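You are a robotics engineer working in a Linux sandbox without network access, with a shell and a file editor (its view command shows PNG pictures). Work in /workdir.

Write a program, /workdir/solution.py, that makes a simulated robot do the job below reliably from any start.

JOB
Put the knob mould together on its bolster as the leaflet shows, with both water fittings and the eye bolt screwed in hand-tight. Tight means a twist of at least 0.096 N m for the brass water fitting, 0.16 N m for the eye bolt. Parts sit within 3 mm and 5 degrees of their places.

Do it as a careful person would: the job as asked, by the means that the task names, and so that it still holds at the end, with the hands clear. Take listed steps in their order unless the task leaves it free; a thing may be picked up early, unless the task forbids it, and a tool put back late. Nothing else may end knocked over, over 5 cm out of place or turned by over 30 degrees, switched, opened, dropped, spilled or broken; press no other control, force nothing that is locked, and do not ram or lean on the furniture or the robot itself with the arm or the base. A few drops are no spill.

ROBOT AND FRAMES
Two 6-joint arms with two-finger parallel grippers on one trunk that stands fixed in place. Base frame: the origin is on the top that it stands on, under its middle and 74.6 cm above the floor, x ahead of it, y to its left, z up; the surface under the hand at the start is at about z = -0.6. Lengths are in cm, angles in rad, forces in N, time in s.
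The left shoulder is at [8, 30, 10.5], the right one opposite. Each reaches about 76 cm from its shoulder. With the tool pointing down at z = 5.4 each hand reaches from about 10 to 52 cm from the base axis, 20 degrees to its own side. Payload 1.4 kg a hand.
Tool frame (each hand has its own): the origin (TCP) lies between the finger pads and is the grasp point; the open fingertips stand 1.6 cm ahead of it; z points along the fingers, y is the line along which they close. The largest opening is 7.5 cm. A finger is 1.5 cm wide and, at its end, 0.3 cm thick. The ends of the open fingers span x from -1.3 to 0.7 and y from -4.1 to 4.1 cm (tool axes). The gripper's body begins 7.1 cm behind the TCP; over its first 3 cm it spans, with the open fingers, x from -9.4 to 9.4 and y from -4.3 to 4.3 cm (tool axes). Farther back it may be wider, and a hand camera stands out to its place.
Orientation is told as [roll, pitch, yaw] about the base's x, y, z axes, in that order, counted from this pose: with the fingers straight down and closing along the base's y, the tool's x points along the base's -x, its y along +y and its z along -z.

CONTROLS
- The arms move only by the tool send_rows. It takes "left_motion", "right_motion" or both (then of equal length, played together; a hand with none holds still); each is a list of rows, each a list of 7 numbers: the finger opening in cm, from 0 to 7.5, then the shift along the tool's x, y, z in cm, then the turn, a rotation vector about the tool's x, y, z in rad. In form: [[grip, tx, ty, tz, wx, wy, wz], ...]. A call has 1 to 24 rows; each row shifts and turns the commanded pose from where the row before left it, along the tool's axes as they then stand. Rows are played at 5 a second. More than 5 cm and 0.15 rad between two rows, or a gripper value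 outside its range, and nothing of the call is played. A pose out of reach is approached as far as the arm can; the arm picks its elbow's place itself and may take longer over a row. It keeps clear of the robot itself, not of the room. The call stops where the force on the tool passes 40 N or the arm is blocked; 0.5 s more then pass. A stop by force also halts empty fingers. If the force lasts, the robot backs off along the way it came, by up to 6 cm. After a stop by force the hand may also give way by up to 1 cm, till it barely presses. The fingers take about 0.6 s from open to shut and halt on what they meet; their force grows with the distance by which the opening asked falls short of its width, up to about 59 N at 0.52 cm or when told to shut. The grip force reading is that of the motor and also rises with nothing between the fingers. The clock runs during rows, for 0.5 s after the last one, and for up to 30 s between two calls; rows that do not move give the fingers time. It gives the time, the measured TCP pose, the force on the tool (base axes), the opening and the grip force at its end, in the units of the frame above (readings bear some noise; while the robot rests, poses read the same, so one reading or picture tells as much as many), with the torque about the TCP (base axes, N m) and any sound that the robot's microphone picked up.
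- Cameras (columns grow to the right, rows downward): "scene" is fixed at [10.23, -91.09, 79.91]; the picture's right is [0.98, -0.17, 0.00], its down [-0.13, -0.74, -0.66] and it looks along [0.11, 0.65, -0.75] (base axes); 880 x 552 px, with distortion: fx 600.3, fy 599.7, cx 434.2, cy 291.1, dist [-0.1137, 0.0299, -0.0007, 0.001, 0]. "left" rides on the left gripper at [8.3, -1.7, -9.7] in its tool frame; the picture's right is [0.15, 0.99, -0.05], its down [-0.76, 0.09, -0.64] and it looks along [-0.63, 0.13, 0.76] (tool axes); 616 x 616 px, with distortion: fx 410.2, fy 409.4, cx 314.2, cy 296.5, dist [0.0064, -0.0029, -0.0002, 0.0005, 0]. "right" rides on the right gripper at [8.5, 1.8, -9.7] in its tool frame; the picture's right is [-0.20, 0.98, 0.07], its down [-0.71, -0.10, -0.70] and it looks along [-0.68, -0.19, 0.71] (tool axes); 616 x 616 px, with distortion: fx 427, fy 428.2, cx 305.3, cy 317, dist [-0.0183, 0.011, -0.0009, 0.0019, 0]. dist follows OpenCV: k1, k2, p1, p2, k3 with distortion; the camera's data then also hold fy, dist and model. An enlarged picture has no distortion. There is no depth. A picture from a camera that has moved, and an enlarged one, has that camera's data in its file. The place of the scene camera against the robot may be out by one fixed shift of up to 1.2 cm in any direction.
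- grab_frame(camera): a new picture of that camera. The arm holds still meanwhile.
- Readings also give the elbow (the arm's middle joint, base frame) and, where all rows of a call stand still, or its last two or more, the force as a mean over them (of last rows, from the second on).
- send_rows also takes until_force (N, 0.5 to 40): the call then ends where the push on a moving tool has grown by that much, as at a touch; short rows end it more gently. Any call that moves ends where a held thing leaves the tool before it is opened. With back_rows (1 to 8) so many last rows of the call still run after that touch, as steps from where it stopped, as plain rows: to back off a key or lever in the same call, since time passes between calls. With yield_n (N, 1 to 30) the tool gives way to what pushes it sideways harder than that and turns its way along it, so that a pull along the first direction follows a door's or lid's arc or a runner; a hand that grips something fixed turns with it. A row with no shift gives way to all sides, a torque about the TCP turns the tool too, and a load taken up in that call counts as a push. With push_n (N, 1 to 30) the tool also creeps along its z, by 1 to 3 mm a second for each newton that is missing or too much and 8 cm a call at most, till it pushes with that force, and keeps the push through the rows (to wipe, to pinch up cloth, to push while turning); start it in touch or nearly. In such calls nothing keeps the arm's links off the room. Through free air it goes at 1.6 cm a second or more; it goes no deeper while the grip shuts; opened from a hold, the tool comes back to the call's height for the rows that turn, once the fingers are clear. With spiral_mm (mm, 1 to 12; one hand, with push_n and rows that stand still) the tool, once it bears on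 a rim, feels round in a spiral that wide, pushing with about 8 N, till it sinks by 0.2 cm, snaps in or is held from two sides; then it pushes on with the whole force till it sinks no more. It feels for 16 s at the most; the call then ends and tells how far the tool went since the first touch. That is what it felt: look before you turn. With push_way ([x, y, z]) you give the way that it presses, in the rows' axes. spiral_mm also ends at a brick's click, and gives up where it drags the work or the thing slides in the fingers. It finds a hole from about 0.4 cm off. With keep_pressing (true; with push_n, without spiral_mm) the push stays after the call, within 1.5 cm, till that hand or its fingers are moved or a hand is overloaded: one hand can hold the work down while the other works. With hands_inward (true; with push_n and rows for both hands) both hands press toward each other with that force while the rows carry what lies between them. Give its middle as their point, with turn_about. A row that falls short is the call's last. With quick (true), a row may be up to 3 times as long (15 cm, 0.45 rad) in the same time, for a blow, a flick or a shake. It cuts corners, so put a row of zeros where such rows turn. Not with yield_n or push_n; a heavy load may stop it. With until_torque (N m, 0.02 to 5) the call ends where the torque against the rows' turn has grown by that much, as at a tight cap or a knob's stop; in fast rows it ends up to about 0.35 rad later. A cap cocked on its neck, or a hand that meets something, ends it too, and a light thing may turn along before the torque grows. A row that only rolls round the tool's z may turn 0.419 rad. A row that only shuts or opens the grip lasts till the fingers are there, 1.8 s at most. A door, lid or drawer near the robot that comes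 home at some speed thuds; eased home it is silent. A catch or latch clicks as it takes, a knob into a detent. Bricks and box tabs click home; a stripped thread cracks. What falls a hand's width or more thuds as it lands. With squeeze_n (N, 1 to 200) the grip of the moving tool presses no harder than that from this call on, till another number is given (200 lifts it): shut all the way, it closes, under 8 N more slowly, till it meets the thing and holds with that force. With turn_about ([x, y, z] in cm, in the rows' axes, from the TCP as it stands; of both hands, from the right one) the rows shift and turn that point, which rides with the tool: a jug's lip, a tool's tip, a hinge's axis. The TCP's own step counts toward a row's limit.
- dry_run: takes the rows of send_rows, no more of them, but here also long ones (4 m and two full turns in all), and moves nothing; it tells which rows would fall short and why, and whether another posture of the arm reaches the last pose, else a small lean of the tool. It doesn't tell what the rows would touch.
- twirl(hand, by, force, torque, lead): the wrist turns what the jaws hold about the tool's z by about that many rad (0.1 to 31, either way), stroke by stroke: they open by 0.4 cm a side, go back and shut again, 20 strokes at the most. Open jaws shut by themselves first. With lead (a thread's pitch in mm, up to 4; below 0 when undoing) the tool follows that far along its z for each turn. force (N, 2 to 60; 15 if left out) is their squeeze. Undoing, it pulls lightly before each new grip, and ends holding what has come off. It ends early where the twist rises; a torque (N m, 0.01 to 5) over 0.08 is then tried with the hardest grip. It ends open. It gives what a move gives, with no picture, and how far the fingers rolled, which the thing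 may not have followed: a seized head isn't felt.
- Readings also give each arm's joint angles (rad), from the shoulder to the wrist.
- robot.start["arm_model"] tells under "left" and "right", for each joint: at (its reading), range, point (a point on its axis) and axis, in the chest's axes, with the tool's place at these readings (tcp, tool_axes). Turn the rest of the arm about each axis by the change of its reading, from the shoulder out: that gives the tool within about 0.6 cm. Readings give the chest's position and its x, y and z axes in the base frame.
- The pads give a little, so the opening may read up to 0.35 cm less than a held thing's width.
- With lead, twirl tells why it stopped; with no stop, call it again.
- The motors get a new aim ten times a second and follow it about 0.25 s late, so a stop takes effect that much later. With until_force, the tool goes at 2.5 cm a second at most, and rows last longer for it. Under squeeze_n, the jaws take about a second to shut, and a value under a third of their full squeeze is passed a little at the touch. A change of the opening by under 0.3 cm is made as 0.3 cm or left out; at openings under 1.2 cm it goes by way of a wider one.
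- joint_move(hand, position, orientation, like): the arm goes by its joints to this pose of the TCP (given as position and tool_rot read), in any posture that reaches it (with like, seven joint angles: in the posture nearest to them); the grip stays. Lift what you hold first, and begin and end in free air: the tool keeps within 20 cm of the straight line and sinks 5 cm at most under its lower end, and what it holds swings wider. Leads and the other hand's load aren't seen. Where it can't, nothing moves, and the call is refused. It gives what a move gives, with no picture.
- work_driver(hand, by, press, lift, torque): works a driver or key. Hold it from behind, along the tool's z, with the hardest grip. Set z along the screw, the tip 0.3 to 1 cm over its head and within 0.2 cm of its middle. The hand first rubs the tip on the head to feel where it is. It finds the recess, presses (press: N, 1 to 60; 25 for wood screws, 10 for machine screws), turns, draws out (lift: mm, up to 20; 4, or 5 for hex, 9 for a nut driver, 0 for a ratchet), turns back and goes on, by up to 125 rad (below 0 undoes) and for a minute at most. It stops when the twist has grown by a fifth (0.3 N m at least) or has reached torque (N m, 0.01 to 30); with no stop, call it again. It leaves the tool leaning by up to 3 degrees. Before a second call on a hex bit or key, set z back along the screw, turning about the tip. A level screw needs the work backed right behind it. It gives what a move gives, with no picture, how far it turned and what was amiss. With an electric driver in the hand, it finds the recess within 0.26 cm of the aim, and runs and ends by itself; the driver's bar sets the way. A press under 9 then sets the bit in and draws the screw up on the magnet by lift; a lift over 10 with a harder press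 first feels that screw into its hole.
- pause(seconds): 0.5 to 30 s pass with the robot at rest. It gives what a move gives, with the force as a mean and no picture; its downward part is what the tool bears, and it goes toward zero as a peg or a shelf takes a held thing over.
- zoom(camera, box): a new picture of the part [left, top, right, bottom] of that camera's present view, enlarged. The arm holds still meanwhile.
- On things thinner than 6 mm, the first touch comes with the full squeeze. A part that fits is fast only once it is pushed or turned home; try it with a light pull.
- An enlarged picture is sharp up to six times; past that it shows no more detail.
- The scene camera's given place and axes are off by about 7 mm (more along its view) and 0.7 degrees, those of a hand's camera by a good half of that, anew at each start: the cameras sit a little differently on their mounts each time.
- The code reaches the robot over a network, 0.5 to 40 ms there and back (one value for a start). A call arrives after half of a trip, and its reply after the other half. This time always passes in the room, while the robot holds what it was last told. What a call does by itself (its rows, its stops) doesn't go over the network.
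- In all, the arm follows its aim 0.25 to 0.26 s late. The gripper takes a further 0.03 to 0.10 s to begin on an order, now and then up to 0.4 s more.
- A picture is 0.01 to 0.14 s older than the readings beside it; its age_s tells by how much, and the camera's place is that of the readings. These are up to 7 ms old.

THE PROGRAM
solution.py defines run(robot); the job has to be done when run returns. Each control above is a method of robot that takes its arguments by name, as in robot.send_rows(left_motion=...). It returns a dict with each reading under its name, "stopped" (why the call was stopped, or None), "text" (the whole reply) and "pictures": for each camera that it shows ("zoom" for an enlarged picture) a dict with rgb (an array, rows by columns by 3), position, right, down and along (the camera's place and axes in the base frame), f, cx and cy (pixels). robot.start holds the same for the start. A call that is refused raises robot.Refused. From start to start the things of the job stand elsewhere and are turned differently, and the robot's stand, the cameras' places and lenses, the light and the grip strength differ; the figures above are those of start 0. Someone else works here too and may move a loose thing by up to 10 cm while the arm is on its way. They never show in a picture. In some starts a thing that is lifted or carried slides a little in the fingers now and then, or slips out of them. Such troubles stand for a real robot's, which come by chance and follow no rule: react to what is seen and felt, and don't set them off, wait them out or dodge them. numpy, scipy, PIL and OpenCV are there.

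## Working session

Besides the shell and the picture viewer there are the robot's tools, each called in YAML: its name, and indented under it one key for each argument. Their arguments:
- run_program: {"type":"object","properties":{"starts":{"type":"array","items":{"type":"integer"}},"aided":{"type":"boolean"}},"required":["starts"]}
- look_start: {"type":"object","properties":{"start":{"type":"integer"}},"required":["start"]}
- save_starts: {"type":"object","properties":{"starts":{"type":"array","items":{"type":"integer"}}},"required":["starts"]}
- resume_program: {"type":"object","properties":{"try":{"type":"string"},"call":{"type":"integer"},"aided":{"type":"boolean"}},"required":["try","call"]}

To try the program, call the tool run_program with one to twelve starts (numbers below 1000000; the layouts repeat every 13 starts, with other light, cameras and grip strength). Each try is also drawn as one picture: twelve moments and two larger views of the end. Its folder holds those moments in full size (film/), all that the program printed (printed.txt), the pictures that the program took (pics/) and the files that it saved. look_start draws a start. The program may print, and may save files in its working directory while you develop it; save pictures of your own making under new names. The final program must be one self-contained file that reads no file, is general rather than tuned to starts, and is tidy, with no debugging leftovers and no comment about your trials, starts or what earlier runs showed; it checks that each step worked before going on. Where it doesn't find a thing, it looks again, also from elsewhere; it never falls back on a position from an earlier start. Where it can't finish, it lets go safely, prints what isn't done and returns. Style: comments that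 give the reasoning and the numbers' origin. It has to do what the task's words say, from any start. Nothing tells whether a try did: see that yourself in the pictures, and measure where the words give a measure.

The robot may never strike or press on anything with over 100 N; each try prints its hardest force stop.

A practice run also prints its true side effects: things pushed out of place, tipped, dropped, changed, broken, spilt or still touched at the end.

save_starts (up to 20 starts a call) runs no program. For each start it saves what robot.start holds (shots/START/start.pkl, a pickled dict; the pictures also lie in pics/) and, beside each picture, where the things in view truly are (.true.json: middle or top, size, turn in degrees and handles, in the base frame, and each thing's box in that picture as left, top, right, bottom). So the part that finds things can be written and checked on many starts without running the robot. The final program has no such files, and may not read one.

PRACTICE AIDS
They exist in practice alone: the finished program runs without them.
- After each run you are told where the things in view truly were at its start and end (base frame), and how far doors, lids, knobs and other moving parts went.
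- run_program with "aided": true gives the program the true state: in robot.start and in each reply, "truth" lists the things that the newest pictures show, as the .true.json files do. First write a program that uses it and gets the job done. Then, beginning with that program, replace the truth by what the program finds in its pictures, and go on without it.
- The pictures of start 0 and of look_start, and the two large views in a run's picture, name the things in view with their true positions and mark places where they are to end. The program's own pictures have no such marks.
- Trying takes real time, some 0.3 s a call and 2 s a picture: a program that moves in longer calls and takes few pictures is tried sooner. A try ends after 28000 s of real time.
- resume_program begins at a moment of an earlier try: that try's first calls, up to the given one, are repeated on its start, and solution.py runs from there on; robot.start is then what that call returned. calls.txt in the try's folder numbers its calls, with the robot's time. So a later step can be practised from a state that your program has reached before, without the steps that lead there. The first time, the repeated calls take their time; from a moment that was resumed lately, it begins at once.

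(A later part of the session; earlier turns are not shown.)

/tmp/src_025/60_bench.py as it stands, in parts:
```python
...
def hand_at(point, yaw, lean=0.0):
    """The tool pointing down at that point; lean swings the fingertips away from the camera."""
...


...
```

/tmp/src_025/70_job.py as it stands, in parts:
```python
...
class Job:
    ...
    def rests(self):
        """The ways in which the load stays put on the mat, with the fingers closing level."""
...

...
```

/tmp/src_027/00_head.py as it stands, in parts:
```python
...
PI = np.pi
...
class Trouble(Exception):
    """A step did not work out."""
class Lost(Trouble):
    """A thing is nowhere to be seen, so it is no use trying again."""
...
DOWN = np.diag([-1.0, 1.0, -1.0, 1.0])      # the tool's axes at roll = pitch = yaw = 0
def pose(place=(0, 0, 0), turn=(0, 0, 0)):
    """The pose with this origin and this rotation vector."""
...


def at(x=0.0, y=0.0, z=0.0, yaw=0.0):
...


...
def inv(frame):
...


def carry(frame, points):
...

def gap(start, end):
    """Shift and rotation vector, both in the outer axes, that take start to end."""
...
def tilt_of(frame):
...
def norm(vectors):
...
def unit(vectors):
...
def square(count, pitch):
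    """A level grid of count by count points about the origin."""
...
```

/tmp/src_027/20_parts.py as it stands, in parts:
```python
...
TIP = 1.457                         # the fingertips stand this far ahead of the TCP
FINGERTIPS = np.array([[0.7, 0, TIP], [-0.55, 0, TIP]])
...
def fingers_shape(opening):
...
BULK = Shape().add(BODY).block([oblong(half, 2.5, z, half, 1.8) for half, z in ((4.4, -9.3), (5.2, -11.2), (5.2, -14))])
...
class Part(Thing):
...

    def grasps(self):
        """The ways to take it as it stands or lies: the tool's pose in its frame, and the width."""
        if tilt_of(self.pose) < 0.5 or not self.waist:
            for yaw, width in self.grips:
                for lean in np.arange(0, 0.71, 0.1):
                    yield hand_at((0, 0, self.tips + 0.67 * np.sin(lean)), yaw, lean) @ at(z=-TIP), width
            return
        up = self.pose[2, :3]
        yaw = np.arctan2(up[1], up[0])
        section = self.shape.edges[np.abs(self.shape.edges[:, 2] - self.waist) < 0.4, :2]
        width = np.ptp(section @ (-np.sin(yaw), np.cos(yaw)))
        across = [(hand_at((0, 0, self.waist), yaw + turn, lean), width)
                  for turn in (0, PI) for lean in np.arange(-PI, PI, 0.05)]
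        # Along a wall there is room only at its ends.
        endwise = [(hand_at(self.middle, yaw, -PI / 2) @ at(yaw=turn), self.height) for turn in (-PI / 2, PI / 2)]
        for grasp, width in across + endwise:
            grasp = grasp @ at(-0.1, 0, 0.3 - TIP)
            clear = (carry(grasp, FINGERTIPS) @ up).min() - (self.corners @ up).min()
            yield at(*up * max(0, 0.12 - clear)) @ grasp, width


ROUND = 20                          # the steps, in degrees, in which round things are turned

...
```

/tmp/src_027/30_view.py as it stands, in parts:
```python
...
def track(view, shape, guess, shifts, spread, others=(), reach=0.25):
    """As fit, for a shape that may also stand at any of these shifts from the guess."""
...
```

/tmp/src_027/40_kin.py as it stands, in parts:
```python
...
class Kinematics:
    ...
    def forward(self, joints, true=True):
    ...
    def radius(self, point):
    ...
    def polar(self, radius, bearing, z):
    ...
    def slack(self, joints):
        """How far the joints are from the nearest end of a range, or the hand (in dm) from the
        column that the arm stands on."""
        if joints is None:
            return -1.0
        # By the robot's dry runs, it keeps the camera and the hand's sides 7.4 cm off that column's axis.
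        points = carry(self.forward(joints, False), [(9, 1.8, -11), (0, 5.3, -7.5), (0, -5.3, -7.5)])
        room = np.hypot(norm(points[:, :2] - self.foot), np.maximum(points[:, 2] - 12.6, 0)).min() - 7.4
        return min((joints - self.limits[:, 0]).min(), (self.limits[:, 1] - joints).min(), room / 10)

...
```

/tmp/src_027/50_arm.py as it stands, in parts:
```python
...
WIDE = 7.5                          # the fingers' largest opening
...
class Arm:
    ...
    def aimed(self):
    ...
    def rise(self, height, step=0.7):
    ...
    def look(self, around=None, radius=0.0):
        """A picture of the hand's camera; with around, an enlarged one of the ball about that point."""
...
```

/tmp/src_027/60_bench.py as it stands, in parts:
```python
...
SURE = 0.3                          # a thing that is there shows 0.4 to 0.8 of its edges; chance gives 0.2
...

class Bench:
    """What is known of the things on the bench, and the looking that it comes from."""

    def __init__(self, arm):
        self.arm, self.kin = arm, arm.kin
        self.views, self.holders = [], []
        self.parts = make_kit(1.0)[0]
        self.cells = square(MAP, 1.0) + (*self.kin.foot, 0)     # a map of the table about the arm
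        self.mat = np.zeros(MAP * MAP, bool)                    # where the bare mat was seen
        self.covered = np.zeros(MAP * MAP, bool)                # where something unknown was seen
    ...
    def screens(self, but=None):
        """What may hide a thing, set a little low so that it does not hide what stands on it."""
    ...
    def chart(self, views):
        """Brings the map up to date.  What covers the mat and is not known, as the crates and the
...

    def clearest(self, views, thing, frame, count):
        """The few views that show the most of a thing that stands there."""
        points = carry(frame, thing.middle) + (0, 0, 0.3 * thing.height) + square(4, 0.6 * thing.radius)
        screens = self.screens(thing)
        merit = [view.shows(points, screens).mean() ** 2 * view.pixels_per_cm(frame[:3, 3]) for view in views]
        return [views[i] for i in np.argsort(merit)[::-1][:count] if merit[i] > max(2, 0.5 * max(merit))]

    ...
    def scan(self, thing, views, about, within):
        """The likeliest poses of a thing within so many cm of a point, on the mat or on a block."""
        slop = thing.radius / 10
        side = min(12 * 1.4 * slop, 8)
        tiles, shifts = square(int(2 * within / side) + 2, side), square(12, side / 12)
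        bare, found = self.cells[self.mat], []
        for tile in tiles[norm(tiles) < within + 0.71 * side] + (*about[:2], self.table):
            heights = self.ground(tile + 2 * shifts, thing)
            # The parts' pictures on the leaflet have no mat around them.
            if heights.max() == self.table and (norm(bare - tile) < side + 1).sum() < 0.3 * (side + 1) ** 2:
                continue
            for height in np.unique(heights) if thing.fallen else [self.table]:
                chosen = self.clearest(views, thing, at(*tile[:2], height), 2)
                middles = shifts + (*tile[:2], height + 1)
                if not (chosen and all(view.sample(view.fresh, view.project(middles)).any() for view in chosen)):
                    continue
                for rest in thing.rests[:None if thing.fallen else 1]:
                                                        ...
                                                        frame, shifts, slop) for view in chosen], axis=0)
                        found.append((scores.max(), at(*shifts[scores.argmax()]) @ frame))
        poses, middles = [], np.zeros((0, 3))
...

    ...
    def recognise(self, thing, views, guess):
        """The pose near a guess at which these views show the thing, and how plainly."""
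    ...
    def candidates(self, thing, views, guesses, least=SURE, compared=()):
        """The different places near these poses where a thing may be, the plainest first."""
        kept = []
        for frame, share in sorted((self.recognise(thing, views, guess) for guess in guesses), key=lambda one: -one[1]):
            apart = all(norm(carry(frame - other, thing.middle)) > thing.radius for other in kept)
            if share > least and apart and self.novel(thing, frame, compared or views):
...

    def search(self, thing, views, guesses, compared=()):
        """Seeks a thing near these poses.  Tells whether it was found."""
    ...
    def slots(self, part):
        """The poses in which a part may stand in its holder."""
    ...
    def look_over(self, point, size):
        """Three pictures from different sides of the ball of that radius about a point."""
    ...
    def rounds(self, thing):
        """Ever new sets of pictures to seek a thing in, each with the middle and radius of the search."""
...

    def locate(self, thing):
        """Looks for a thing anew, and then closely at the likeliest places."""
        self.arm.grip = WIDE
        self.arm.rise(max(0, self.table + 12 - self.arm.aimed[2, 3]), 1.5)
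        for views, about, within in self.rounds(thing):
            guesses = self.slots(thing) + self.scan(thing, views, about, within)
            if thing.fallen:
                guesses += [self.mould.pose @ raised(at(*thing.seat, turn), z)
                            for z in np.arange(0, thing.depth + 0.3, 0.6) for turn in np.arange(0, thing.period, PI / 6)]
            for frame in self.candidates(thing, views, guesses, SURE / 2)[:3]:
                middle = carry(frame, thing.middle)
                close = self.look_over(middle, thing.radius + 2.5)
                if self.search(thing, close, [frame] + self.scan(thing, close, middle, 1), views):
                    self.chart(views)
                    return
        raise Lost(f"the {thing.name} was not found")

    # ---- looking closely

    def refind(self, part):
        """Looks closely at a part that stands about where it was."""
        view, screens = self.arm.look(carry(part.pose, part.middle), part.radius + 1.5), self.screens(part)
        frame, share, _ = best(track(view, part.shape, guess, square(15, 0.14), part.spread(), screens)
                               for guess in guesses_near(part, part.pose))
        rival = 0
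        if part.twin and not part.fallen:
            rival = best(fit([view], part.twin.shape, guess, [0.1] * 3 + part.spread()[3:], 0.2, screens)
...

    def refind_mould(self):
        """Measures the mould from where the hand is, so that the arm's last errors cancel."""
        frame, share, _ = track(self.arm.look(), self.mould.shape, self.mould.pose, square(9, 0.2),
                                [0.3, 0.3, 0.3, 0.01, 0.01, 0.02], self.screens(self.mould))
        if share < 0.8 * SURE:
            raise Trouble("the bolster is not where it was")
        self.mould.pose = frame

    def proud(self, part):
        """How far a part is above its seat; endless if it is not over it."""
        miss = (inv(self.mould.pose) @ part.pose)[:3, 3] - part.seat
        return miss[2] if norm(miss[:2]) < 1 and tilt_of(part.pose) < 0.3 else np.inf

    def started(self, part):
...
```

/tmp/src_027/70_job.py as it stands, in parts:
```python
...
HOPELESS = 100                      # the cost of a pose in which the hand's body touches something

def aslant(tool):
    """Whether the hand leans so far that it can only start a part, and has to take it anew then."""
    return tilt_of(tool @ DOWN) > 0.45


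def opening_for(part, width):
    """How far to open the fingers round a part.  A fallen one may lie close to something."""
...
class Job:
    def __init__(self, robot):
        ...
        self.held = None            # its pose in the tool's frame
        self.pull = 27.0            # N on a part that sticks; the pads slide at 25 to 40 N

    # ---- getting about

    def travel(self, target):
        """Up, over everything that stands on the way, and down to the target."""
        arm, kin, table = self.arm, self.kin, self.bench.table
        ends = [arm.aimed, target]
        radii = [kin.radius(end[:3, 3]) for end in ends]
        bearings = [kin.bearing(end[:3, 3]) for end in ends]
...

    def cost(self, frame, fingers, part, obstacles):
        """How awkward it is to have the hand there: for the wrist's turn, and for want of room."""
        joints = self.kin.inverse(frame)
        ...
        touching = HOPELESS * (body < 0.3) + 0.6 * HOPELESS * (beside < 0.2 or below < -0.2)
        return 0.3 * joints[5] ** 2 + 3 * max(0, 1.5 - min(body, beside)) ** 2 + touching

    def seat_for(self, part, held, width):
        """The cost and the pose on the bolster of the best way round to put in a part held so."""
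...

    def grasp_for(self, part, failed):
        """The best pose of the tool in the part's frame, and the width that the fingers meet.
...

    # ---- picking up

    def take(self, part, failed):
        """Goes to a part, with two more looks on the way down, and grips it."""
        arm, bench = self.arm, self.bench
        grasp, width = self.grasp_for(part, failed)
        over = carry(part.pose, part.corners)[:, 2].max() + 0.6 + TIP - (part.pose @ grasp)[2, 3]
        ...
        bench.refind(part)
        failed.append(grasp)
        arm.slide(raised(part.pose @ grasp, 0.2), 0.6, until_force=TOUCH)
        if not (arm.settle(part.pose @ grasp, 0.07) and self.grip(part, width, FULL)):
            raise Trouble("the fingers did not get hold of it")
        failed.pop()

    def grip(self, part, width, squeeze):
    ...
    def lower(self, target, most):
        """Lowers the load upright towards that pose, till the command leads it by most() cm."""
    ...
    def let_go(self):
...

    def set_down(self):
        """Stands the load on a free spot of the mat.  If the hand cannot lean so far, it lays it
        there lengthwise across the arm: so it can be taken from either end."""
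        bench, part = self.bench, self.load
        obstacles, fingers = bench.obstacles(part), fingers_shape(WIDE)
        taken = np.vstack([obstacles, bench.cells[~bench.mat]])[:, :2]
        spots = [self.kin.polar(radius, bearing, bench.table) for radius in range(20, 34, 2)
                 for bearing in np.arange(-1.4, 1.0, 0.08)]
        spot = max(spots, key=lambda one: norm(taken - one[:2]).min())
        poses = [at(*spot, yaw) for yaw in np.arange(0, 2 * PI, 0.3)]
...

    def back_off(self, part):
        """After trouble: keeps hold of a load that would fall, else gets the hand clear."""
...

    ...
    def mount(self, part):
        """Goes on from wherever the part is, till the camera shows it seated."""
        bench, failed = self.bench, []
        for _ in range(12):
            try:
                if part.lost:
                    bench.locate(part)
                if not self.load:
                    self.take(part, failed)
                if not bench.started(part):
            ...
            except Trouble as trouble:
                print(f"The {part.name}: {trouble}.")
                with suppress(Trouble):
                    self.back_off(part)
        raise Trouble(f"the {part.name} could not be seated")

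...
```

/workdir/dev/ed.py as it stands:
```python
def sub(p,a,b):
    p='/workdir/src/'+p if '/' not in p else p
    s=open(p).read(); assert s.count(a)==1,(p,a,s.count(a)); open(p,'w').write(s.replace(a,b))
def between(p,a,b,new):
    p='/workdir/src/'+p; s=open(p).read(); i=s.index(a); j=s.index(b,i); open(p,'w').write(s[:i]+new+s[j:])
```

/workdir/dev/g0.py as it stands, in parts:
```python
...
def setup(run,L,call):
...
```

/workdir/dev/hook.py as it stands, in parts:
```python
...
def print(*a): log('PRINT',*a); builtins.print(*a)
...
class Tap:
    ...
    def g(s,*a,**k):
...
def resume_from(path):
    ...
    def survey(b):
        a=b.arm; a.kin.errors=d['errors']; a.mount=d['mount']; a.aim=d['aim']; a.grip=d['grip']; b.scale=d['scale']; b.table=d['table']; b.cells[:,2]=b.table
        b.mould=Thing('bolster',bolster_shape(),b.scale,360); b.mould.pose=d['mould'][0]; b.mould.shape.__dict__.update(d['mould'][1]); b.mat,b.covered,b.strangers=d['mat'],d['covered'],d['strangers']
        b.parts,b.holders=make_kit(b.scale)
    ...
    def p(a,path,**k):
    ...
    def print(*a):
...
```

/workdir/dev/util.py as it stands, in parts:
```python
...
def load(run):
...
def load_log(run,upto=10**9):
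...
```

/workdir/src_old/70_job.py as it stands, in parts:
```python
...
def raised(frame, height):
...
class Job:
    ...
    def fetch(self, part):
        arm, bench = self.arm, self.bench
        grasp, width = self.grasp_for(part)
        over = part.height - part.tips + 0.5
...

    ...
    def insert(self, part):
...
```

```bash
cd /workdir && cat > /tmp/e.py <<'EOF'
import sys; sys.path.insert(0,'dev')
from ed import *
B='60_bench.py'; J='70_job.py'; K='40_kin.py'
between(B,"    def refind_mould(self):","    def proud(self",'''    def refind_mould(self):
        """Measures the mould from where the hand is, so that the arm's last errors cancel."""
        frame, share, _ = track(self.arm.look(), self.mould.shape, self.bolster, square(9, 0.2),
                                [0.3, 0.3, 0.3, 0.01, 0.01, 0.02], self.screens(self.mould))
        if share < SURE / 2:
            self.mould.lost = True
            raise Trouble("the bolster is not where it was")
        # The gauged arm errs by less than 0.6 cm; a flat or poor view may mislead by more.
        plain = share > 1.5 * SURE and not aslant(self.arm.tool)
        near = share > SURE and norm(gap(self.bolster, frame) * (1, 1, 1, 20, 20, 20)) < 0.6
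        self.mould.pose = frame if plain or near else self.bolster

''')
sub(J,'''def aslant(tool):
    """Whether the hand leans so far that it can only start a part, and has to take it anew then."""
    return tilt_of(tool @ DOWN) > 0.45


''','')
sub(B,'''class Bench:
''','''def odds(frame):
    """How likely a thing is to rest so.  It stands or lies more often than it leans on something."""
    return 1.0 if abs(np.sin(2 * tilt_of(frame))) < 0.45 else 0.7


def aslant(tool):
    """Whether the hand leans so far that it can only start a part, and has to take it anew then."""
    return tilt_of(tool @ DOWN) > 0.45


class Bench:
''')
sub(B,"found.append((scores.max(), at(","found.append((odds(frame) * scores.max(), at(")
sub(B,'''        kept = []
        for frame, share in sorted((self.recognise(thing, views, guess) for guess in guesses), key=lambda one: -one[1]):
''','''        found, kept = [self.recognise(thing, views, guess) for guess in guesses], []
        for frame, share in sorted(found, key=lambda one: -odds(one[0]) * one[1]):
''')
between(B,"    def locate(self, thing):","    # ---- looking closely",'''    def locate(self, thing):
        """Looks for a thing anew, and then closely at the likeliest places."""
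        self.arm.rise(max(0, self.table + 12 - self.arm.aimed[2, 3]), 1.5)
        holes = self.slots(thing)
        if thing.fallen:
            holes += [self.mould.pose @ raised(at(*thing.seat, turn), z)
                      for z in np.arange(0, thing.depth + 0.3, 0.6) for turn in np.arange(0, thing.period, PI / 6)]
        for views, about, within in self.rounds(thing):
            for frame in self.candidates(thing, views, holes + self.scan(thing, views, about, within), SURE / 2)[:4]:
                middle = carry(frame, thing.middle)
                close = self.look_over(middle, thing.radius + 2.5)
                guesses = [hole for hole in holes if norm(carry(hole, thing.middle) - middle) < 2]
                if self.search(thing, close, [frame] + guesses + self.scan(thing, close, middle, 1), views):
                    self.chart(views)
                    return
        raise Lost(f"the {thing.name} was not found")

    def find_lost(self, part):
        """Looks for whichever of the mould and that part has gone from its place."""
        if self.mould.lost:
            self.locate(self.mould)
            self.bolster = self.mould.pose
        if part.lost:
            self.locate(part)

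''')
sub(J,'''                if part.lost:
                    bench.locate(part)
''','''                bench.find_lost(part)
''')
# body model
sub(K,'''        # By the robot's dry runs, it keeps the camera and the hand's sides 7.4 cm off that column's axis.
        points = carry(self.forward(joints, False), [(9, 1.8, -11), (0, 5.3, -7.5), (0, -5.3, -7.5)])
        room = np.hypot(norm(points[:, :2] - self.foot), np.maximum(points[:, 2] - 12.6, 0)).min() - 7.4
''','''        # By the robot's dry runs, it keeps the camera and the hand's sides 7.5 cm off that column's axis.
        points = carry(self.forward(joints, False),
                       [(9, 1.8, -11), (0, 5.3, -7.5), (0, -5.3, -7.5), (-4.4, 4.7, -9), (-4.4, -4.7, -9)])
        room = np.hypot(norm(points[:, :2] - self.foot), np.maximum(points[:, 2] - 12.6, 0)).min() - 7.5
''')
# shunning
sub(J,'''        self.pull = 27.0            # N on a part that sticks; the pads slide at 25 to 40 N
''','''        self.pull = 27.0            # N on a part that sticks; the pads slide at 25 to 40 N
        self.bound_for = DOWN       # the pose that the hand last set out for
        self.shunned = []           # those at which something then went wrong
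''')
sub(J,'''        ends = [arm.aimed, target]
''','''        ends, self.bound_for = [arm.aimed, target], target
''')
sub(J,'''        """How awkward it is to have the hand there: for the wrist's turn, and for want of room."""''',
'''        """How awkward it is to have the hand there: for the wrist's turn, for want of room, and for
        what has gone wrong there before."""''')
sub(J,'''        return 0.3 * joints[5] ** 2 + 3 * max(0, 1.5 - min(body, beside)) ** 2 + touching
''','''        mishaps = sum(max(0, 1 - norm(gap(frame, other) * (0.1, 0.1, 0, 1, 1, 1))) for other in self.shunned)
        return 0.3 * joints[5] ** 2 + 3 * max(0, 1.5 - min(body, beside)) ** 2 + touching + 3 * mishaps ** 2
''')
between(J,"    def grasp_for(self, part, failed):","    # ---- picking up",'''    def spot_for(self, part, held):
        """The cost and the pose of the best way to stand a part held so on a free spot of the mat.
        If the hand cannot lean so far, it is laid across the arm: so it can be taken from either end."""
        bench = self.bench
        obstacles, fingers = bench.obstacles(part), fingers_shape(WIDE)
        taken = np.vstack([obstacles, bench.cells[~bench.mat]])[:, :2]
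        spots = [self.kin.polar(radius, bearing, bench.table) for radius in range(20, 34, 2)
                 for bearing in np.arange(-1.4, 1.0, 0.08)]
        spot = max(spots, key=lambda one: norm(taken - one[:2]).min())
        poses = [at(*spot, yaw) for yaw in np.arange(0, 2 * PI, 0.3)]
        if part.waist:
            down, along = -part.rests[1][2], held[2]
            lying = part.rests[1] @ at(yaw=np.arctan2(down[1], down[0]) - np.arctan2(along[1], along[0]))
            poses += [at(*spot, self.kin.bearing(spot) + turn) @ lying for turn in (PI / 2, -PI / 2)]
        costs = [self.cost(one @ inv(held), fingers, part, obstacles) + 20 * tilt_of(one) for one in poses]
        return min(costs), poses[np.argmin(costs)]

    def onward_cost(self, part, held, width):
        """What it takes to get a part held so to its seat, if need be by way of the mat."""
        cost = 0 if self.bench.started(part) else self.seat_for(part, held, width)[0]
        if cost < HOPELESS:
            return cost
        return min(self.spot_for(part, held)[0], HOPELESS) + (10 if tilt_of(part.pose) > 0.5 else HOPELESS)

    def grasp_for(self, part):
        """The best pose of the tool in the part's frame, and the width that the fingers meet."""
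        obstacles, choices = self.bench.obstacles(part), []
        for grasp, width in part.grasps():
            if tilt_of(part.pose @ grasp @ DOWN) < 1.1:
                cost = self.cost(part.pose @ grasp, fingers_shape(opening_for(part, width)), part, obstacles)
                choices.append((cost + (20 if part.twist else 5) * tilt_of(grasp @ DOWN), grasp, width))
        least, choice = np.inf, None
        for cost, grasp, width in sorted(choices, key=lambda one: one[0]):
            if cost < least:
                cost += self.onward_cost(part, inv(grasp), width)
            if cost < least:
                least, choice = cost, (grasp, width)
        if choice is None:
            raise Trouble("it is out of reach")
        return choice

''')
sub(J,"def take(self, part, failed):","def take(self, part):")
sub(J,"self.grasp_for(part, failed)","self.grasp_for(part)")
sub(J,"        failed.append(grasp)\n","")
sub(J,"        failed.pop()\n","")
sub(J,"self.take(part, failed)","self.take(part)")
sub(J,"        bench, failed = self.bench, []\n","        bench, self.shunned = self.bench, []\n")
sub(J,'''                print(f"The {part.name}: {trouble}.")
''','''                print(f"The {part.name}: {trouble}.")
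                self.shunned.append(self.bound_for)
''')
between(J,"    def set_down(self):","    def back_off",'''    def set_down(self):
        part = self.load
        target = self.spot_for(part, self.held)[1]
        self.travel(raised(target, 1.5) @ inv(self.held))
        self.lower(target, lambda: 0.7)
        part.fallen = True
        self.let_go()

''')
sub('/workdir/dev/hook.py',"b.mould.pose=d['mould'][0];","b.mould.pose=b.bolster=b.mould.home=d['mould'][0];")
sub('/workdir/dev/g0.py',"b.mould.pose=d['mould'][0];","b.mould.pose=b.bolster=b.mould.home=d['mould'][0];")
EOF
python /tmp/e.py && cat dev/lib.py dev/g6.py && for r in 1 4 7 9; do grep -n "set_down" runs/027_start$r/dev.txt | wc -l; done
```

```text
import glob
from util import *
for _f in sorted(glob.glob('/workdir/src/[0-9]*.py')): exec(compile(open(_f).read(),_f,'exec'))
def drawv(v,items,k=1,gain=1,others=()):
    im=cv2.resize(np.clip(v.image[:,:,::-1]*gain,0,255).astype(np.uint8),None,fx=k,fy=k,interpolation=cv2.INTER_CUBIC)
    for sh,T in items:
        for u in v.project(carry(T,v.edges_of(sh,T,others)[:,:3])):
            cv2.circle(im,tuple(np.round(((u+.5)*k-.5)*8).astype(int).tolist()),7,(255,0,255),-1,cv2.LINE_AA,3)
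    return im
def campose(p):
    T=np.eye(4);T[:3,:3]=Rotation.from_matrix(np.array([p['right'],p['down'],p['along']]).T).as_matrix();T[:3,3]=p['position'];return T
def toolpose(st,h='right'):
    T=np.eye(4);T[:3,:3]=Rotation.from_euler('xyz',st[h+'_tool_rot']).as_matrix();T=T@DOWN;T[:3,3]=st[h+'_position'];return T
def ba(make,g0,keys,groups,reaches,prior=.1,verbose=True):
    """groups: dict(T, T0, spread, views=[(view,arg)]) ; make(g,arg)->Shape"""
    g=dict(g0)
    for it,reach in enumerate(reaches):
        n0=len(keys);N=n0+6*len(groups);H=np.zeros((N,N));b=np.zeros(N);cache={};tot=[]
        H[:n0,:n0]=np.eye(n0)/prior**2;b[:n0]=[(g0[k]-g[k])/prior**2 for k in keys]
        for gi,G in enumerate(groups):
            idx=np.r_[:n0,n0+6*gi:n0+6*gi+6];T=G['T'];st=1/np.array(G['spread'])**2
            H[idx[n0:],idx[n0:]]+=st;b[idx[n0:]]-=st*to_six(inv(G['T0'])@T)
            for v,arg in G['views']:
                if arg not in cache:
                    sh=make(g,arg);D=[]
                    for k in keys:
                        for e in(1e-5,-1e-5):
                            E=make({**g,k:g[k]+e},arg).edges
                            if E.shape==sh.edges.shape: break
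                        D.append((E[:,:3]-sh.edges[:,:3])/e)
                    cache[arg]=sh,np.array(D),{r.tobytes():i for i,r in enumerate(sh.edges[:,:6].copy())}
                sh,D,ix=cache[arg];E=v.edges_of(sh,T,G.get('others',()))
                if not len(E): continue
                ii=[ix[r.tobytes()] for r in E]
                uv,n=v.across(E,T);d,c=v.nearest_edges(uv,n,reach);w=c/(1+(d/(.45*reach))**2)**2;tot.append(w.mean());w=w/reach**2
                J=np.array([((v.project(carry(T,E[:,:3]+1e-4*e[ii]))-uv)*n).sum(1)/1e-4 for e in D]+[((v.project(carry(T@e,E[:,:3]))-uv)*n).sum(1)/TINY for e in TINY_STEPS]).T
                H[np.ix_(idx,idx)]+=J.T@(J*w[:,None]);b[idx]+=J.T@(w*d)
        x=np.linalg.solve(H,b)*1.2
        for k,e in zip(keys,x): g[k]=float(g[k]+e)
        for gi,G in enumerate(groups): G['T']=G['T']@from_six(x[n0+6*gi:n0+6*gi+6])
    if verbose: print(np.round(tot,2),{k:round(g[k],3) for k in keys})
    return g
RUNS={0:'006_start0',1:'006_start1',2:'006_start2',3:'006_start3',**{s:f'007_start{s}' for s in (13,5,6,7,10,11,12,17)}}
lay=json.load(open('/workdir/dev/lay.json'))
from g0 import *
import time
def cases():
    for c in pickle.load(open('g5.pkl','rb')):
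        L=c['L']; b=setup(c['run'],L,c['snap']); V=views(b,L,2,len(L)-1); p=[p for p in b.parts if p.name==c['name']][0]; p.home=p.pose; p.lost=p.fallen=True
        for q in b.parts[:b.parts.index(p)]: q.lost=not q.done
        B=c['B']; X=b.mould.pose@inv(at(*B['centre'][:2],B['foot_top_z'][1],B['yaw']*DEG))
        if c['name'].startswith('OUT') and c['run'][-1]=='2': continue
        yield b,V,p,carry(X,c['t']['centre']),c['t']['tilt']
def crop(v,p,f,c):
    im=drawv(v,[(p.shape,f)],2,1.3); h=130 if p.radius<5 else 300; u=np.clip(v.project(c)*2,h,1232-h).astype(int)
    return cv2.resize(im[u[1]-h:u[1]+h,u[0]-h:u[0]+h][::-1,::-1],(200,200),interpolation=cv2.INTER_AREA)
if __name__=='__main__':
    ims=[]
    for b,V,p,c,tilt in cases():
        t0=time.time(); G=b.scan(p,V,c+(.7,.5,0),1); C=sorted((b.recognise(p,V,g) for g in G),key=lambda r:-r[1]); C=[[r for r in C if (norm(carry(r[0],p.middle)-c)<1.5)==k][:1] for k in(True,False)]; C=C[0]+C[1]
        print('%-8s %3d %.0fs'%(p.name[:8],tilt,time.time()-t0),*['| d %.1f tilt %3.0f sh %.2f'%(norm(carry(f,p.middle)-c),tilt_of(f)/DEG,s) for f,s in C[:2]])
        if C: ims.append(crop(b.clearest(V,p,C[0][0],1)[0],p,C[0][0],c))
    mont(ims,'/workdir/v/a.png',7,1)
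7
16
10
16
```

```bash
cd /workdir/dev && cat > p1.py <<'EOF'
from g0 import *
import time
run=sys.argv[1]; L=load_log(run,1); rs=np.random.RandomState(1); N=int(sys.argv[2])
for i,f in enumerate(sorted(glob.glob(f'/workdir/runs/{run}/s[0-9]*.pkl'))):
    if sys.argv[3:] and str(i) not in sys.argv[3:]: continue
    b=setup(run,L,int(f[-8:-4])); j=Job.__new__(Job); j.arm=b.arm; j.kin=b.kin; j.bench=b; j.shunned=[]; p=b.parts[i]; out=[]; t0=time.time()
    for k in range(N if p.waist else 1):
        if k:
            while True:
                s=b.kin.polar(rs.uniform(20,45),rs.uniform(-1,1),b.table)
                if norm(np.vstack([b.obstacles(p),b.cells[~b.mat]])[:,:2]-s[:2]).min()>4: break
            p.pose=at(*s,rs.uniform(0,2*PI))@p.rests[1]; p.fallen=True
        o=''
        for it in range(4):
            try: g,w=j.grasp_for(p)
            except Trouble: o+='X'; break
            c,seat=j.seat_for(p,inv(g),w); o+='g%.2f'%tilt_of(g@DOWN)+('!' if j.cost(p.pose@g,fingers_shape(opening_for(p,w)),p,b.obstacles(p))>50 else '')
            if c<HOPELESS: o+=' c%.0f'%c; break
            c,p.pose=j.spot_for(p,inv(g)); o+=' %s%.0f '%('UP' if tilt_of(p.pose)<.5 else 'LAY',c)
        out.append(o)
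    print(p.name[:8],'%.0fs'%(time.time()-t0),' | '.join(out),flush=True)
EOF
python p1.py 026_start18 5
```

```text
IN water 22s g0.00 c0 | g1.04 LAY32 g0.74 c2 | g1.36 LAY35 g0.74 c2 | g0.79 c3 | g1.26 LAY36 g0.74 c2
OUT wate 9s g0.00 c0 | g0.69! c1 | g1.24 LAY32 g0.74 c1 | g0.69 c1 | g0.69 c1
eye bolt 113s g0.00 c0 | g1.14 LAY36 g0.94 LAY36 g0.94 LAY36 g0.94 LAY36  | g1.61 LAY36 g0.94 LAY36 g0.94 LAY36 g0.94 LAY36  | g2.36 LAY36 g1.11 c1 | g2.21 LAY36 g1.11 c1
round co 124s g0.20 c0 | g1.14 LAY32 g0.74 LAY33 g0.74 LAY33 g0.74 LAY33  | g0.64 c1 | g1.51 LAY32 g0.74 LAY33 g0.74 LAY33 g0.74 LAY33  | g1.31 LAY32 g0.74 LAY33 g0.74 LAY33 g0.74 LAY33 
oblong c 124s g0.10 c0 | g1.66 LAY32 g0.74 LAY33 g0.74 LAY33 g0.74 LAY33  | g1.14 LAY32 g0.74 LAY33 g0.74 LAY33 g0.74 LAY33  | g1.06 c5 | g0.79 LAY33 g0.74 LAY33 g0.74 LAY33 g0.74 LAY33 
thick pi 33s g0.00 c0 | g1.01 c0 | g1.34 LAY32 g0.96 c0 | g1.09 LAY32 g1.21 c1 | g1.64 LAY32 g0.96 c0
thin pil 17s g0.00 c1 | g1.01 c0 | g0.94 c1 | g1.04 c3 | g1.14! c5
cavity p 0s g0.20 c6
sprue bu 12s g0.00 c0 | g0.69 c0 | g1.34 LAY32 g0.79 c0 | g0.94 c0 | g0.94 c0
locating 1s g0.00 c0
```

```bash
cd /workdir/dev && cat > p2.py <<'EOF'
from g0 import *
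run=sys.argv[1]; L=load_log(run,1)
for i in (2,3):
    f=sorted(glob.glob(f'/workdir/runs/{run}/s[0-9]*.pkl'))[i]
    b=setup(run,L,int(f[-8:-4])); j=Job.__new__(Job); j.arm=b.arm; j.kin=b.kin; j.bench=b; j.shunned=[]; p=b.parts[i]
    s=j.spot_for(p,inv(next(p.grasps())[0]))[1][:3,3]; p.pose=at(*s,b.kin.bearing(s)+PI/2)@p.rests[1]; p.fallen=True; O=b.obstacles(p)
    print(p.name,b.kin.radius(s),b.kin.bearing(s))
    for g,w in p.grasps():
        t=tilt_of(g@DOWN)
        if .55<t<1.15:
            low=lambda F:carry(F,np.vstack(BULK.corners))[:,2].min()-b.table
            print('  %.2f pick %.0f low %.2f | stand low %.2f cost %.0f | seat %.0f'%(t,j.cost(p.pose@g,fingers_shape(w+.9),p,O),low(p.pose@g),low(at(*s)@g),min(j.cost(at(*s,y)@g,fingers_shape(WIDE),p,O) for y in np.arange(0,6.3,.3)),j.seat_for(p,inv(g),w)[0]))
EOF
python p2.py 026_start18; grep -A3 "===== cavity" ../runs/026_start18/dev.txt
```

```text
eye bolt 32.0 -0.9199999999999996
  1.14 pick 1 low 4.38 | stand low -2.36 cost 194 | seat 213
  1.09 pick 1 low 3.73 | stand low -1.86 cost 177 | seat 141
  1.04 pick 1 low 3.08 | stand low -1.35 cost 166 | seat 120
  0.99 pick 1 low 2.42 | stand low -0.82 cost 156 | seat 114
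  0.94 pick 2 low 1.75 | stand low -0.28 cost 111 | seat 108
  0.89 pick inf low 1.08 | stand low 0.26 cost 109 | seat 3
  0.84 pick inf low 0.33 | stand low 0.82 cost 107 | seat 1
  0.79 pick inf low -0.47 | stand low 1.38 cost 5 | seat 0
  0.74 pick inf low -1.26 | stand low 1.95 cost 2 | seat 0
  0.69 pick inf low -2.06 | stand low 2.52 cost 1 | seat 0
  0.64 pick inf low -2.84 | stand low 3.10 cost 1 | seat 0
  0.59 pick inf low -3.62 | stand low 3.68 cost 1 | seat 0
  0.56 pick inf low -17.11 | stand low 7.81 cost 0 | seat 0
  0.61 pick inf low -17.31 | stand low 7.16 cost 0 | seat 0
  0.66 pick inf low -17.46 | stand low 6.50 cost 0 | seat 0
  0.71 pick inf low -17.57 | stand low 5.83 cost 0 | seat 0
  0.76 pick inf low -17.63 | stand low 5.16 cost 0 | seat 0
  0.81 pick inf low -17.64 | stand low 4.48 cost 0 | seat 0
  0.86 pick inf low -17.61 | stand low 3.80 cost 0 | seat 0
  0.91 pick inf low -17.53 | stand low 3.03 cost 0 | seat 0
  0.96 pick inf low -17.41 | stand low 2.23 cost 1 | seat 0
  1.01 pick inf low -17.24 | stand low 1.43 cost 1 | seat 0
  1.06 pick inf low -17.03 | stand low 0.63 cost 2 | seat 0
  1.11 pick inf low -16.78 | stand low -0.15 cost 108 | seat 1
  1.14 pick inf low -16.38 | stand low -2.36 cost 191 | seat 213
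  1.09 pick inf low -16.63 | stand low -1.85 cost 179 | seat 141
  1.04 pick inf low -16.83 | stand low -1.34 cost 124 | seat 120
  0.99 pick inf low -16.99 | stand low -0.81 cost 116 | seat 113
  0.94 pick inf low -17.11 | stand low -0.27 cost 110 | seat 108
  0.89 pick inf low -17.18 | stand low 0.28 cost 106 | seat 3
  0.84 pick inf low -17.21 | stand low 0.84 cost 106 | seat 1
  0.79 pick inf low -17.19 | stand low 1.40 cost 106 | seat 0
  0.74 pick inf low -17.13 | stand low 1.97 cost 106 | seat 0
  0.69 pick inf low -17.02 | stand low 2.54 cost 3 | seat 0
  0.64 pick inf low -16.87 | stand low 3.12 cost 1 | seat 0
  0.59 pick inf low -16.67 | stand low 3.70 cost 1 | seat 0
  0.56 pick inf low -5.52 | stand low 7.78 cost 0 | seat 0
  0.61 pick inf low -5.03 | stand low 7.13 cost 0 | seat 0
  0.66 pick 409 low -4.52 | stand low 6.47 cost 0 | seat 0
  0.71 pick 381 low -4.01 | stand low 5.81 cost 0 | seat 0
  0.76 pick 355 low -3.48 | stand low 5.13 cost 0 | seat 0
  0.81 pick 330 low -2.95 | stand low 4.46 cost 0 | seat 0
  0.86 pick 307 low -2.41 | stand low 3.78 cost 0 | seat 0
  0.91 pick 285 low -1.86 | stand low 3.01 cost 0 | seat 0
  0.96 pick 264 low -1.31 | stand low 2.21 cost 0 | seat 0
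  1.01 pick 245 low -0.75 | stand low 1.41 cost 0 | seat 0
  1.06 pick 229 low -0.19 | stand low 0.62 cost 2 | seat 0
  1.11 pick 214 low 0.37 | stand low -0.17 cost 108 | seat 1
round core 32.0 -0.9199999999999996
  1.14 pick 1 low 7.11 | stand low -4.13 cost 255 | seat 293
  1.09 pick 1 low 6.79 | stand low -3.63 cost 239 | seat 274
  1.04 pick 1 low 6.16 | stand low -3.11 cost 224 | seat 256
  0.99 pick 1 low 5.51 | stand low -2.59 cost 210 | seat 239
  0.94 pick 1 low 4.86 | stand low -2.05 cost 138 | seat 223
  0.89 pick 1 low 4.19 | stand low -1.50 cost 167 | seat 209
  0.84 pick 1 low 3.52 | stand low -0.94 cost 154 | seat 196
  0.79 pick 1 low 2.85 | stand low -0.38 cost 144 | seat 186
  0.74 pick 1 low 2.17 | stand low 0.19 cost 136 | seat 108
  0.69 pick inf low 1.47 | stand low 0.77 cost 121 | seat 4
  0.64 pick inf low 0.67 | stand low 1.34 cost 121 | seat 1
  0.59 pick inf low -0.14 | stand low 1.92 cost 70 | seat 0
  0.56 pick inf low -15.24 | stand low 6.03 cost 0 | seat 0
  0.61 pick inf low -15.59 | stand low 5.38 cost 0 | seat 0
  0.66 pick inf low -15.90 | stand low 4.72 cost 0 | seat 0
  0.71 pick inf low -16.16 | stand low 4.06 cost 0 | seat 0
  0.76 pick inf low -16.38 | stand low 3.38 cost 0 | seat 0
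  0.81 pick inf low -16.55 | stand low 2.71 cost 0 | seat 0
  0.86 pick inf low -16.68 | stand low 2.03 cost 1 | seat 0
  0.91 pick inf low -16.76 | stand low 1.25 cost 1 | seat 1
  0.96 pick inf low -16.80 | stand low 0.45 cost 3 | seat 2
  1.01 pick inf low -16.79 | stand low -0.35 cost 110 | seat 3
  1.06 pick inf low -16.74 | stand low -1.14 cost 121 | seat 5
  1.11 pick inf low -16.64 | stand low -1.93 cost 135 | seat 67
  1.14 pick inf low -16.21 | stand low -4.13 cost 256 | seat 293
  1.09 pick inf low -16.31 | stand low -3.63 cost 239 | seat 274
  1.04 pick inf low -16.36 | stand low -3.11 cost 224 | seat 256
  0.99 pick inf low -16.36 | stand low -2.59 cost 210 | seat 239
  0.94 pick inf low -16.32 | stand low -2.05 cost 179 | seat 223
  0.89 pick inf low -16.24 | stand low -1.50 cost 168 | seat 209
  0.84 pick inf low -16.11 | stand low -0.94 cost 118 | seat 196
  0.79 pick inf low -15.94 | stand low -0.38 cost 111 | seat 186
  0.74 pick inf low -15.72 | stand low 0.19 cost 106 | seat 108
  0.69 pick inf low -15.46 | stand low 0.77 cost 106 | seat 4
  0.64 pick inf low -15.16 | stand low 1.34 cost 106 | seat 1
  0.59 pick inf low -14.82 | stand low 1.92 cost 69 | seat 0
  0.56 pick 335 low -3.06 | stand low 6.03 cost 0 | seat 0
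  0.61 pick 312 low -2.53 | stand low 5.38 cost 0 | seat 0
  0.66 pick 289 low -1.98 | stand low 4.72 cost 0 | seat 0
  0.71 pick 268 low -1.43 | stand low 4.06 cost 0 | seat 0
  0.76 pick 249 low -0.86 | stand low 3.38 cost 0 | seat 0
  0.81 pick 232 low -0.30 | stand low 2.71 cost 1 | seat 0
  0.86 pick 216 low 0.28 | stand low 2.03 cost 1 | seat 0
  0.91 pick 202 low 0.85 | stand low 1.25 cost 1 | seat 1
  0.96 pick 190 low 1.43 | stand low 0.45 cost 3 | seat 2
  1.01 pick 180 low 2.00 | stand low -0.35 cost 110 | seat 3
  1.06 pick 172 low 2.58 | stand low -1.14 cost 121 | seat 5
  1.11 pick 107 low 3.15 | stand low -1.93 cost 135 | seat 67
 744 ===== cavity plate clock 1437.2 cpu 278
 744 -- take
 744 grasp [-1.092 -0.263  2.447  0.754  1.626  0.2  ] lean 0.20 5.581637288506908
 744 -- travel
```

```bash
cd /workdir && cat > /tmp/e.py <<'EOF'
import sys; sys.path.insert(0,'dev')
from ed import *
J='70_job.py'
sub(J,"If the hand cannot lean so far, it is laid across the arm: so it can be taken from either end.",
 "If the hand cannot lean so far, it is laid with its head to the arm: so it is best taken anew.")
between(J,"        poses = [at(*spot, yaw) for yaw in np.arange(0, 2 * PI, 0.3)]","        return min(costs), poses",'''        poses, outward = [at(*spot, yaw) for yaw in np.arange(0, 2 * PI, 0.3)], unit(spot[:2] - self.kin.foot)
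        if part.waist:
            down, along = -part.rests[1][2], held[2]
            lying = part.rests[1] @ at(yaw=np.arctan2(down[1], down[0]) - np.arctan2(along[1], along[0]))
            poses += [one @ lying for one in poses]
        costs = [self.cost(one @ inv(held), fingers, part, obstacles) + 20 * tilt_of(one) + 5 * one[:2, 2] @ outward
                 for one in poses]
''')
EOF
python /tmp/e.py && cd dev && (python p1.py 026_start18 5 0 2 3 4 5 8 & python p1.py 026_start20 5 1 2 3 4 6 8; wait)
```

```text
OUT wate 23s g0.00 c0 | g1.44 LAY32 g0.94 c1 | g0.94! c1 | g1.57 LAY30 g1.04 LAY33 g0.94 c1 | g0.94 c1
IN water 27s g0.00 c0 | g1.04 LAY26 g0.79 c3 | g1.36 LAY30 g0.74 c2 | g0.79 c3 | g1.31 LAY31 g0.74 c2
eye bolt 27s g0.00 c0 | g0.84 c1 | g1.14 LAY30 g1.14 LAY30 g1.14 LAY30 g1.14 LAY30  | g0.89 c3 | g0.89 c3
eye bolt 47s g0.00 c0 | g1.74 LAY36 g1.19 LAY33 g0.84 c2 | g0.99 LAY32 g0.84 c2 | g1.57 LAY31 g1.39 LAY35 g0.84 c2 | g2.01! LAY38 g1.19 LAY33 g0.84 c2
round co 56s g0.20 c0 | g0.64 c1 | g1.57 LAY27 g0.89 LAY27 g0.89 LAY27 g0.89 LAY27  | g2.16 LAY32 g0.64 c1 | g1.57 LAY27 g0.89 LAY27 g0.89 LAY27 g0.89 LAY27 
round co 86s g0.00 c0 | g1.57 LAY28 g1.57 LAY28 g1.57 LAY28 g1.57 LAY28  | g1.44! LAY31 g0.89 LAY30 g0.84 LAY30 g0.84 LAY30  | g1.66 LAY32 g0.94 LAY31 g0.84 LAY30 g0.84 LAY30  | g1.06 c4
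oblong c 71s g0.10 c0 | g1.14 LAY26 g0.89 LAY27 g0.89 LAY27 g0.89 LAY27  | g0.91 c1 | g1.57 LAY27 g0.89 LAY27 g0.89 LAY27 g0.89 LAY27  | g1.57 LAY27 g0.89 LAY27 g0.89 LAY27 g0.89 LAY27 
thick pi 60s g0.00 c0 | g1.57 LAY27 g0.99 LAY27 g0.99 LAY27 g0.99 LAY27  | g1.24 LAY26 g0.99 LAY27 g0.99 LAY27 g0.99 LAY27  | g1.16 c0 | g0.99 LAY27 g0.99 LAY27 g0.99 LAY27 g0.99 LAY27 
sprue bu 11s g0.00 c0 | g0.69 c0 | g0.69 c0 | g0.94 c0 | g1.59 LAY27 g0.79 c0
oblong c 111s g0.10 c0 | g0.79 LAY30 g0.94 LAY31 g0.94 LAY31 g0.94 LAY31  | g1.57 LAY28 g1.57 LAY28 g1.57 LAY28 g1.57 LAY28  | g0.79 LAY30 g0.94 LAY31 g0.94 LAY31 g0.94 LAY31  | g1.57! LAY28 g1.57 LAY28 g1.57 LAY28 g1.57 LAY28 
thin pil 6s g0.00 c0 | g0.89 c0 | g0.89 c0 | g0.74 c1 | g1.29 LAY32 g0.94 c0
sprue bu 3s g0.00 c0 | g1.11 c0 | g0.69 c0 | g0.69 c0 | g0.69 c0
```

```bash
cd /workdir && cat > /tmp/e.py <<'EOF'
import sys; sys.path.insert(0,'dev')
from ed import *
J='70_job.py'; P='20_parts.py'; B='60_bench.py'
between(J,"    def spot_for(self","    # ---- picking up",'''    def grasp_for(self, part):
        """The best pose of the tool in the part's frame, and the width that the fingers meet."""
        obstacles, least, choice = self.bench.obstacles(part), np.inf, None
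        choices = [(self.cost(part.pose @ grasp, fingers_shape(opening_for(part, width)), part, obstacles),
                    (20 if part.twist else 5) * tilt_of(grasp @ DOWN), grasp, width)
                   for grasp, width in part.grasps(part.pose)]
        for cost, onward, grasp, width in sorted(choices, key=lambda one: one[0] + one[1]):
            detour = HOPELESS / 2 + 5 * tilt_of(part.pose @ grasp @ DOWN)       # by way of the mat
            if cost + onward < least and not self.bench.started(part):
                onward += self.seat_for(part, inv(grasp), width)[0]
            if cost + min(onward, detour) < least:
                least, choice = cost + min(onward, detour), (grasp, width)
        if choice is None:
            raise Trouble("it is out of reach")
        return choice

    def spot_for(self, part):
        """Where on the mat to stand the load.  If the hand cannot lean so far, where to lay it so
        that it can be taken in a way that gets it to its seat."""
        obstacles, fingers = self.bench.obstacles(part), fingers_shape(self.arm.opening + 1)
        places = [at(*spot, yaw) for spot in self.bench.free_spots(part) for yaw in np.arange(0, 2 * PI, 0.3)]

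        def cost(frame, grasps):
            return min([self.cost(frame @ grasp, fingers, part, obstacles) for grasp in grasps], default=np.inf)

        upright = min(places, key=lambda one: cost(one, [inv(self.held)]))
        if not part.waist or cost(upright, [inv(self.held)]) < HOPELESS / 2:
            return upright
        down, along = -part.rests[1][2], self.held[2]
        lying = part.rests[1] @ at(yaw=np.arctan2(down[1], down[0]) - np.arctan2(along[1], along[0]))
        good = [grasp for grasp, width in part.grasps(lying) if self.seat_for(part, inv(grasp), width)[0] < HOPELESS / 2]
        return min((one @ lying for one in places),
                   key=lambda one: cost(one, [inv(self.held)]) + min(cost(one, good), HOPELESS / 2))

''')
between(J,"    def set_down(self):","    def back_off",'''    def set_down(self):
        part = self.load
        target = self.spot_for(part)
        self.travel(raised(target, 1.5) @ inv(self.held))
        self.lower(target, lambda: 0.7)
        part.fallen = True
        self.let_go()

''')
between(P,"    def grasps(self):","ROUND = 20",'''    def grasps(self, frame):
        """The ways to take it when it stands or lies so: the tool's pose in its frame, and the width."""
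        if tilt_of(frame) < 0.5 or not self.waist:
            for yaw, width in self.grips:
                for lean in np.arange(0, 0.71, 0.1):
                    yield hand_at((0, 0, self.tips + 0.67 * np.sin(lean)), yaw, lean) @ at(z=-TIP), width
            return
        up = frame[2, :3]
        yaw = np.arctan2(up[1], up[0])
        section = self.shape.edges[np.abs(self.shape.edges[:, 2] - self.waist) < 0.4, :2]
        width = np.ptp(section @ (-np.sin(yaw), np.cos(yaw)))
        across = [(hand_at((0, 0, self.waist), yaw + turn, lean), width)
                  for turn in (0, PI) for lean in np.arange(-PI, PI, 0.05)]
        # Along a wall there is room only at its ends.
        endwise = [(hand_at(self.middle, yaw, -PI / 2) @ at(yaw=turn), self.height) for turn in (-PI / 2, PI / 2)]
        for grasp, width in across + endwise:
            if tilt_of(frame @ grasp @ DOWN) < 1.1:
                grasp = grasp @ at(-0.1, 0, 0.3 - TIP)
                clear = (carry(grasp, FINGERTIPS) @ up).min() - (self.corners @ up).min()
                yield at(*up * max(0, 0.12 - clear)) @ grasp, width


''')
sub(B,'''    def clearest(self''','''    def free_spots(self, part):
        """The freest places on the mat to put a part, at several distances from the arm's foot."""
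        taken = np.vstack([self.obstacles(part), self.cells[~self.mat]])[:, :2]

        def room(spot):
            return norm(taken - spot[:2]).min()

        spots = [max((self.kin.polar(radius, bearing, self.table) for bearing in np.arange(-1.4, 1.0, 0.08)), key=room)
                 for radius in range(20, 41, 4)]
        return [spot for spot in spots if room(spot) >= min(part.radius + 3, max(map(room, spots)))]

    def clearest(self''')
sub('/workdir/dev/p1.py',"c,p.pose=j.spot_for(p,inv(g));","j.held=inv(g); j.arm.opening=w; p.pose=j.spot_for(p); c=b.kin.radius(p.pose[:3,3]);")
EOF
python /tmp/e.py && cd dev && (python p1.py 026_start18 5 0 2 3 4 5 7 8 & python p1.py 026_start20 5 1 2 3 4 6 7 8 9; wait)
```

```text
OUT wate 23s g0.00 c0 | g1.57 LAY41 g0.74 c0 | g0.94! c1 | g1.57 LAY41 g0.94 c1 | g0.94 c1
IN water 45s g0.00 c0 | g1.39 LAY22 g0.69 c2 | g1.56 LAY35 g1.11 c1 | g0.79 c3 | g1.56 LAY35 g1.11 c1
eye bolt 35s g0.00 c0 | g1.89 LAY42 g0.89 c4 | g1.81 LAY41 g0.89 c4 | g1.76 LAY41 g0.89 c4 | g2.01! LAY41 g0.89 c4
eye bolt 16s g0.00 c0 | g0.84 c1 | g1.74 LAY38 g0.89 c3 | g0.89 c3 | g0.89 c3
round co 14s g0.00 c0 | g1.59 LAY40 g0.96 c1 | g1.54! LAY40 g0.96 c1 | g1.56 LAY39 g1.06 c4 | g1.06 c4
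round co 23s g0.20 c0 | g0.64 c1 | g1.61 LAY36 g0.96 c2 | g2.16 LAY31 g1.06 c5 | g1.57 LAY38 g0.64 c1
oblong c 26s g0.10 c0 | g1.57 LAY40 g1.57 LAY40 g1.57 LAY40 g1.57 LAY40  | g1.57 LAY40 g1.57 LAY40 g1.57 LAY40 g1.57 LAY40  | g1.57 LAY40 g1.57 LAY40 g1.57 LAY40 g1.57 LAY40  | g1.69! LAY42 g1.59 LAY42 g1.59 LAY42 g1.59 LAY42 
oblong c 17s g0.10 c0 | g1.14 LAY37 g0.96 c2 | g0.91 c1 | g1.57 LAY31 g1.06 c5 | g1.56 LAY36 g0.96 c2
thin pil 13s g0.00 c0 | g0.89 c0 | g0.89 c0 | g0.74 c1 | g1.34 LAY43 g0.89 c0
cavity p 0s g0.00 c2
sprue bu 3s g0.00 c0 | g1.11 c0 | g0.69 c0 | g0.69 c0 | g0.69 c0
locating 1s g0.30 c0
thick pi 41s g0.00 c0 | g1.57 LAY30 g1.16 c0 | g1.59 LAY37 g1.01 c0 | g1.16 c0 | g1.59 LAY37 g1.01 c0
cavity p 0s g0.20 c6
sprue bu 21s g0.00 c0 | g0.69 c0 | g0.69 c0 | g0.94 c0 | g1.79 LAY38 g0.69 c0
```

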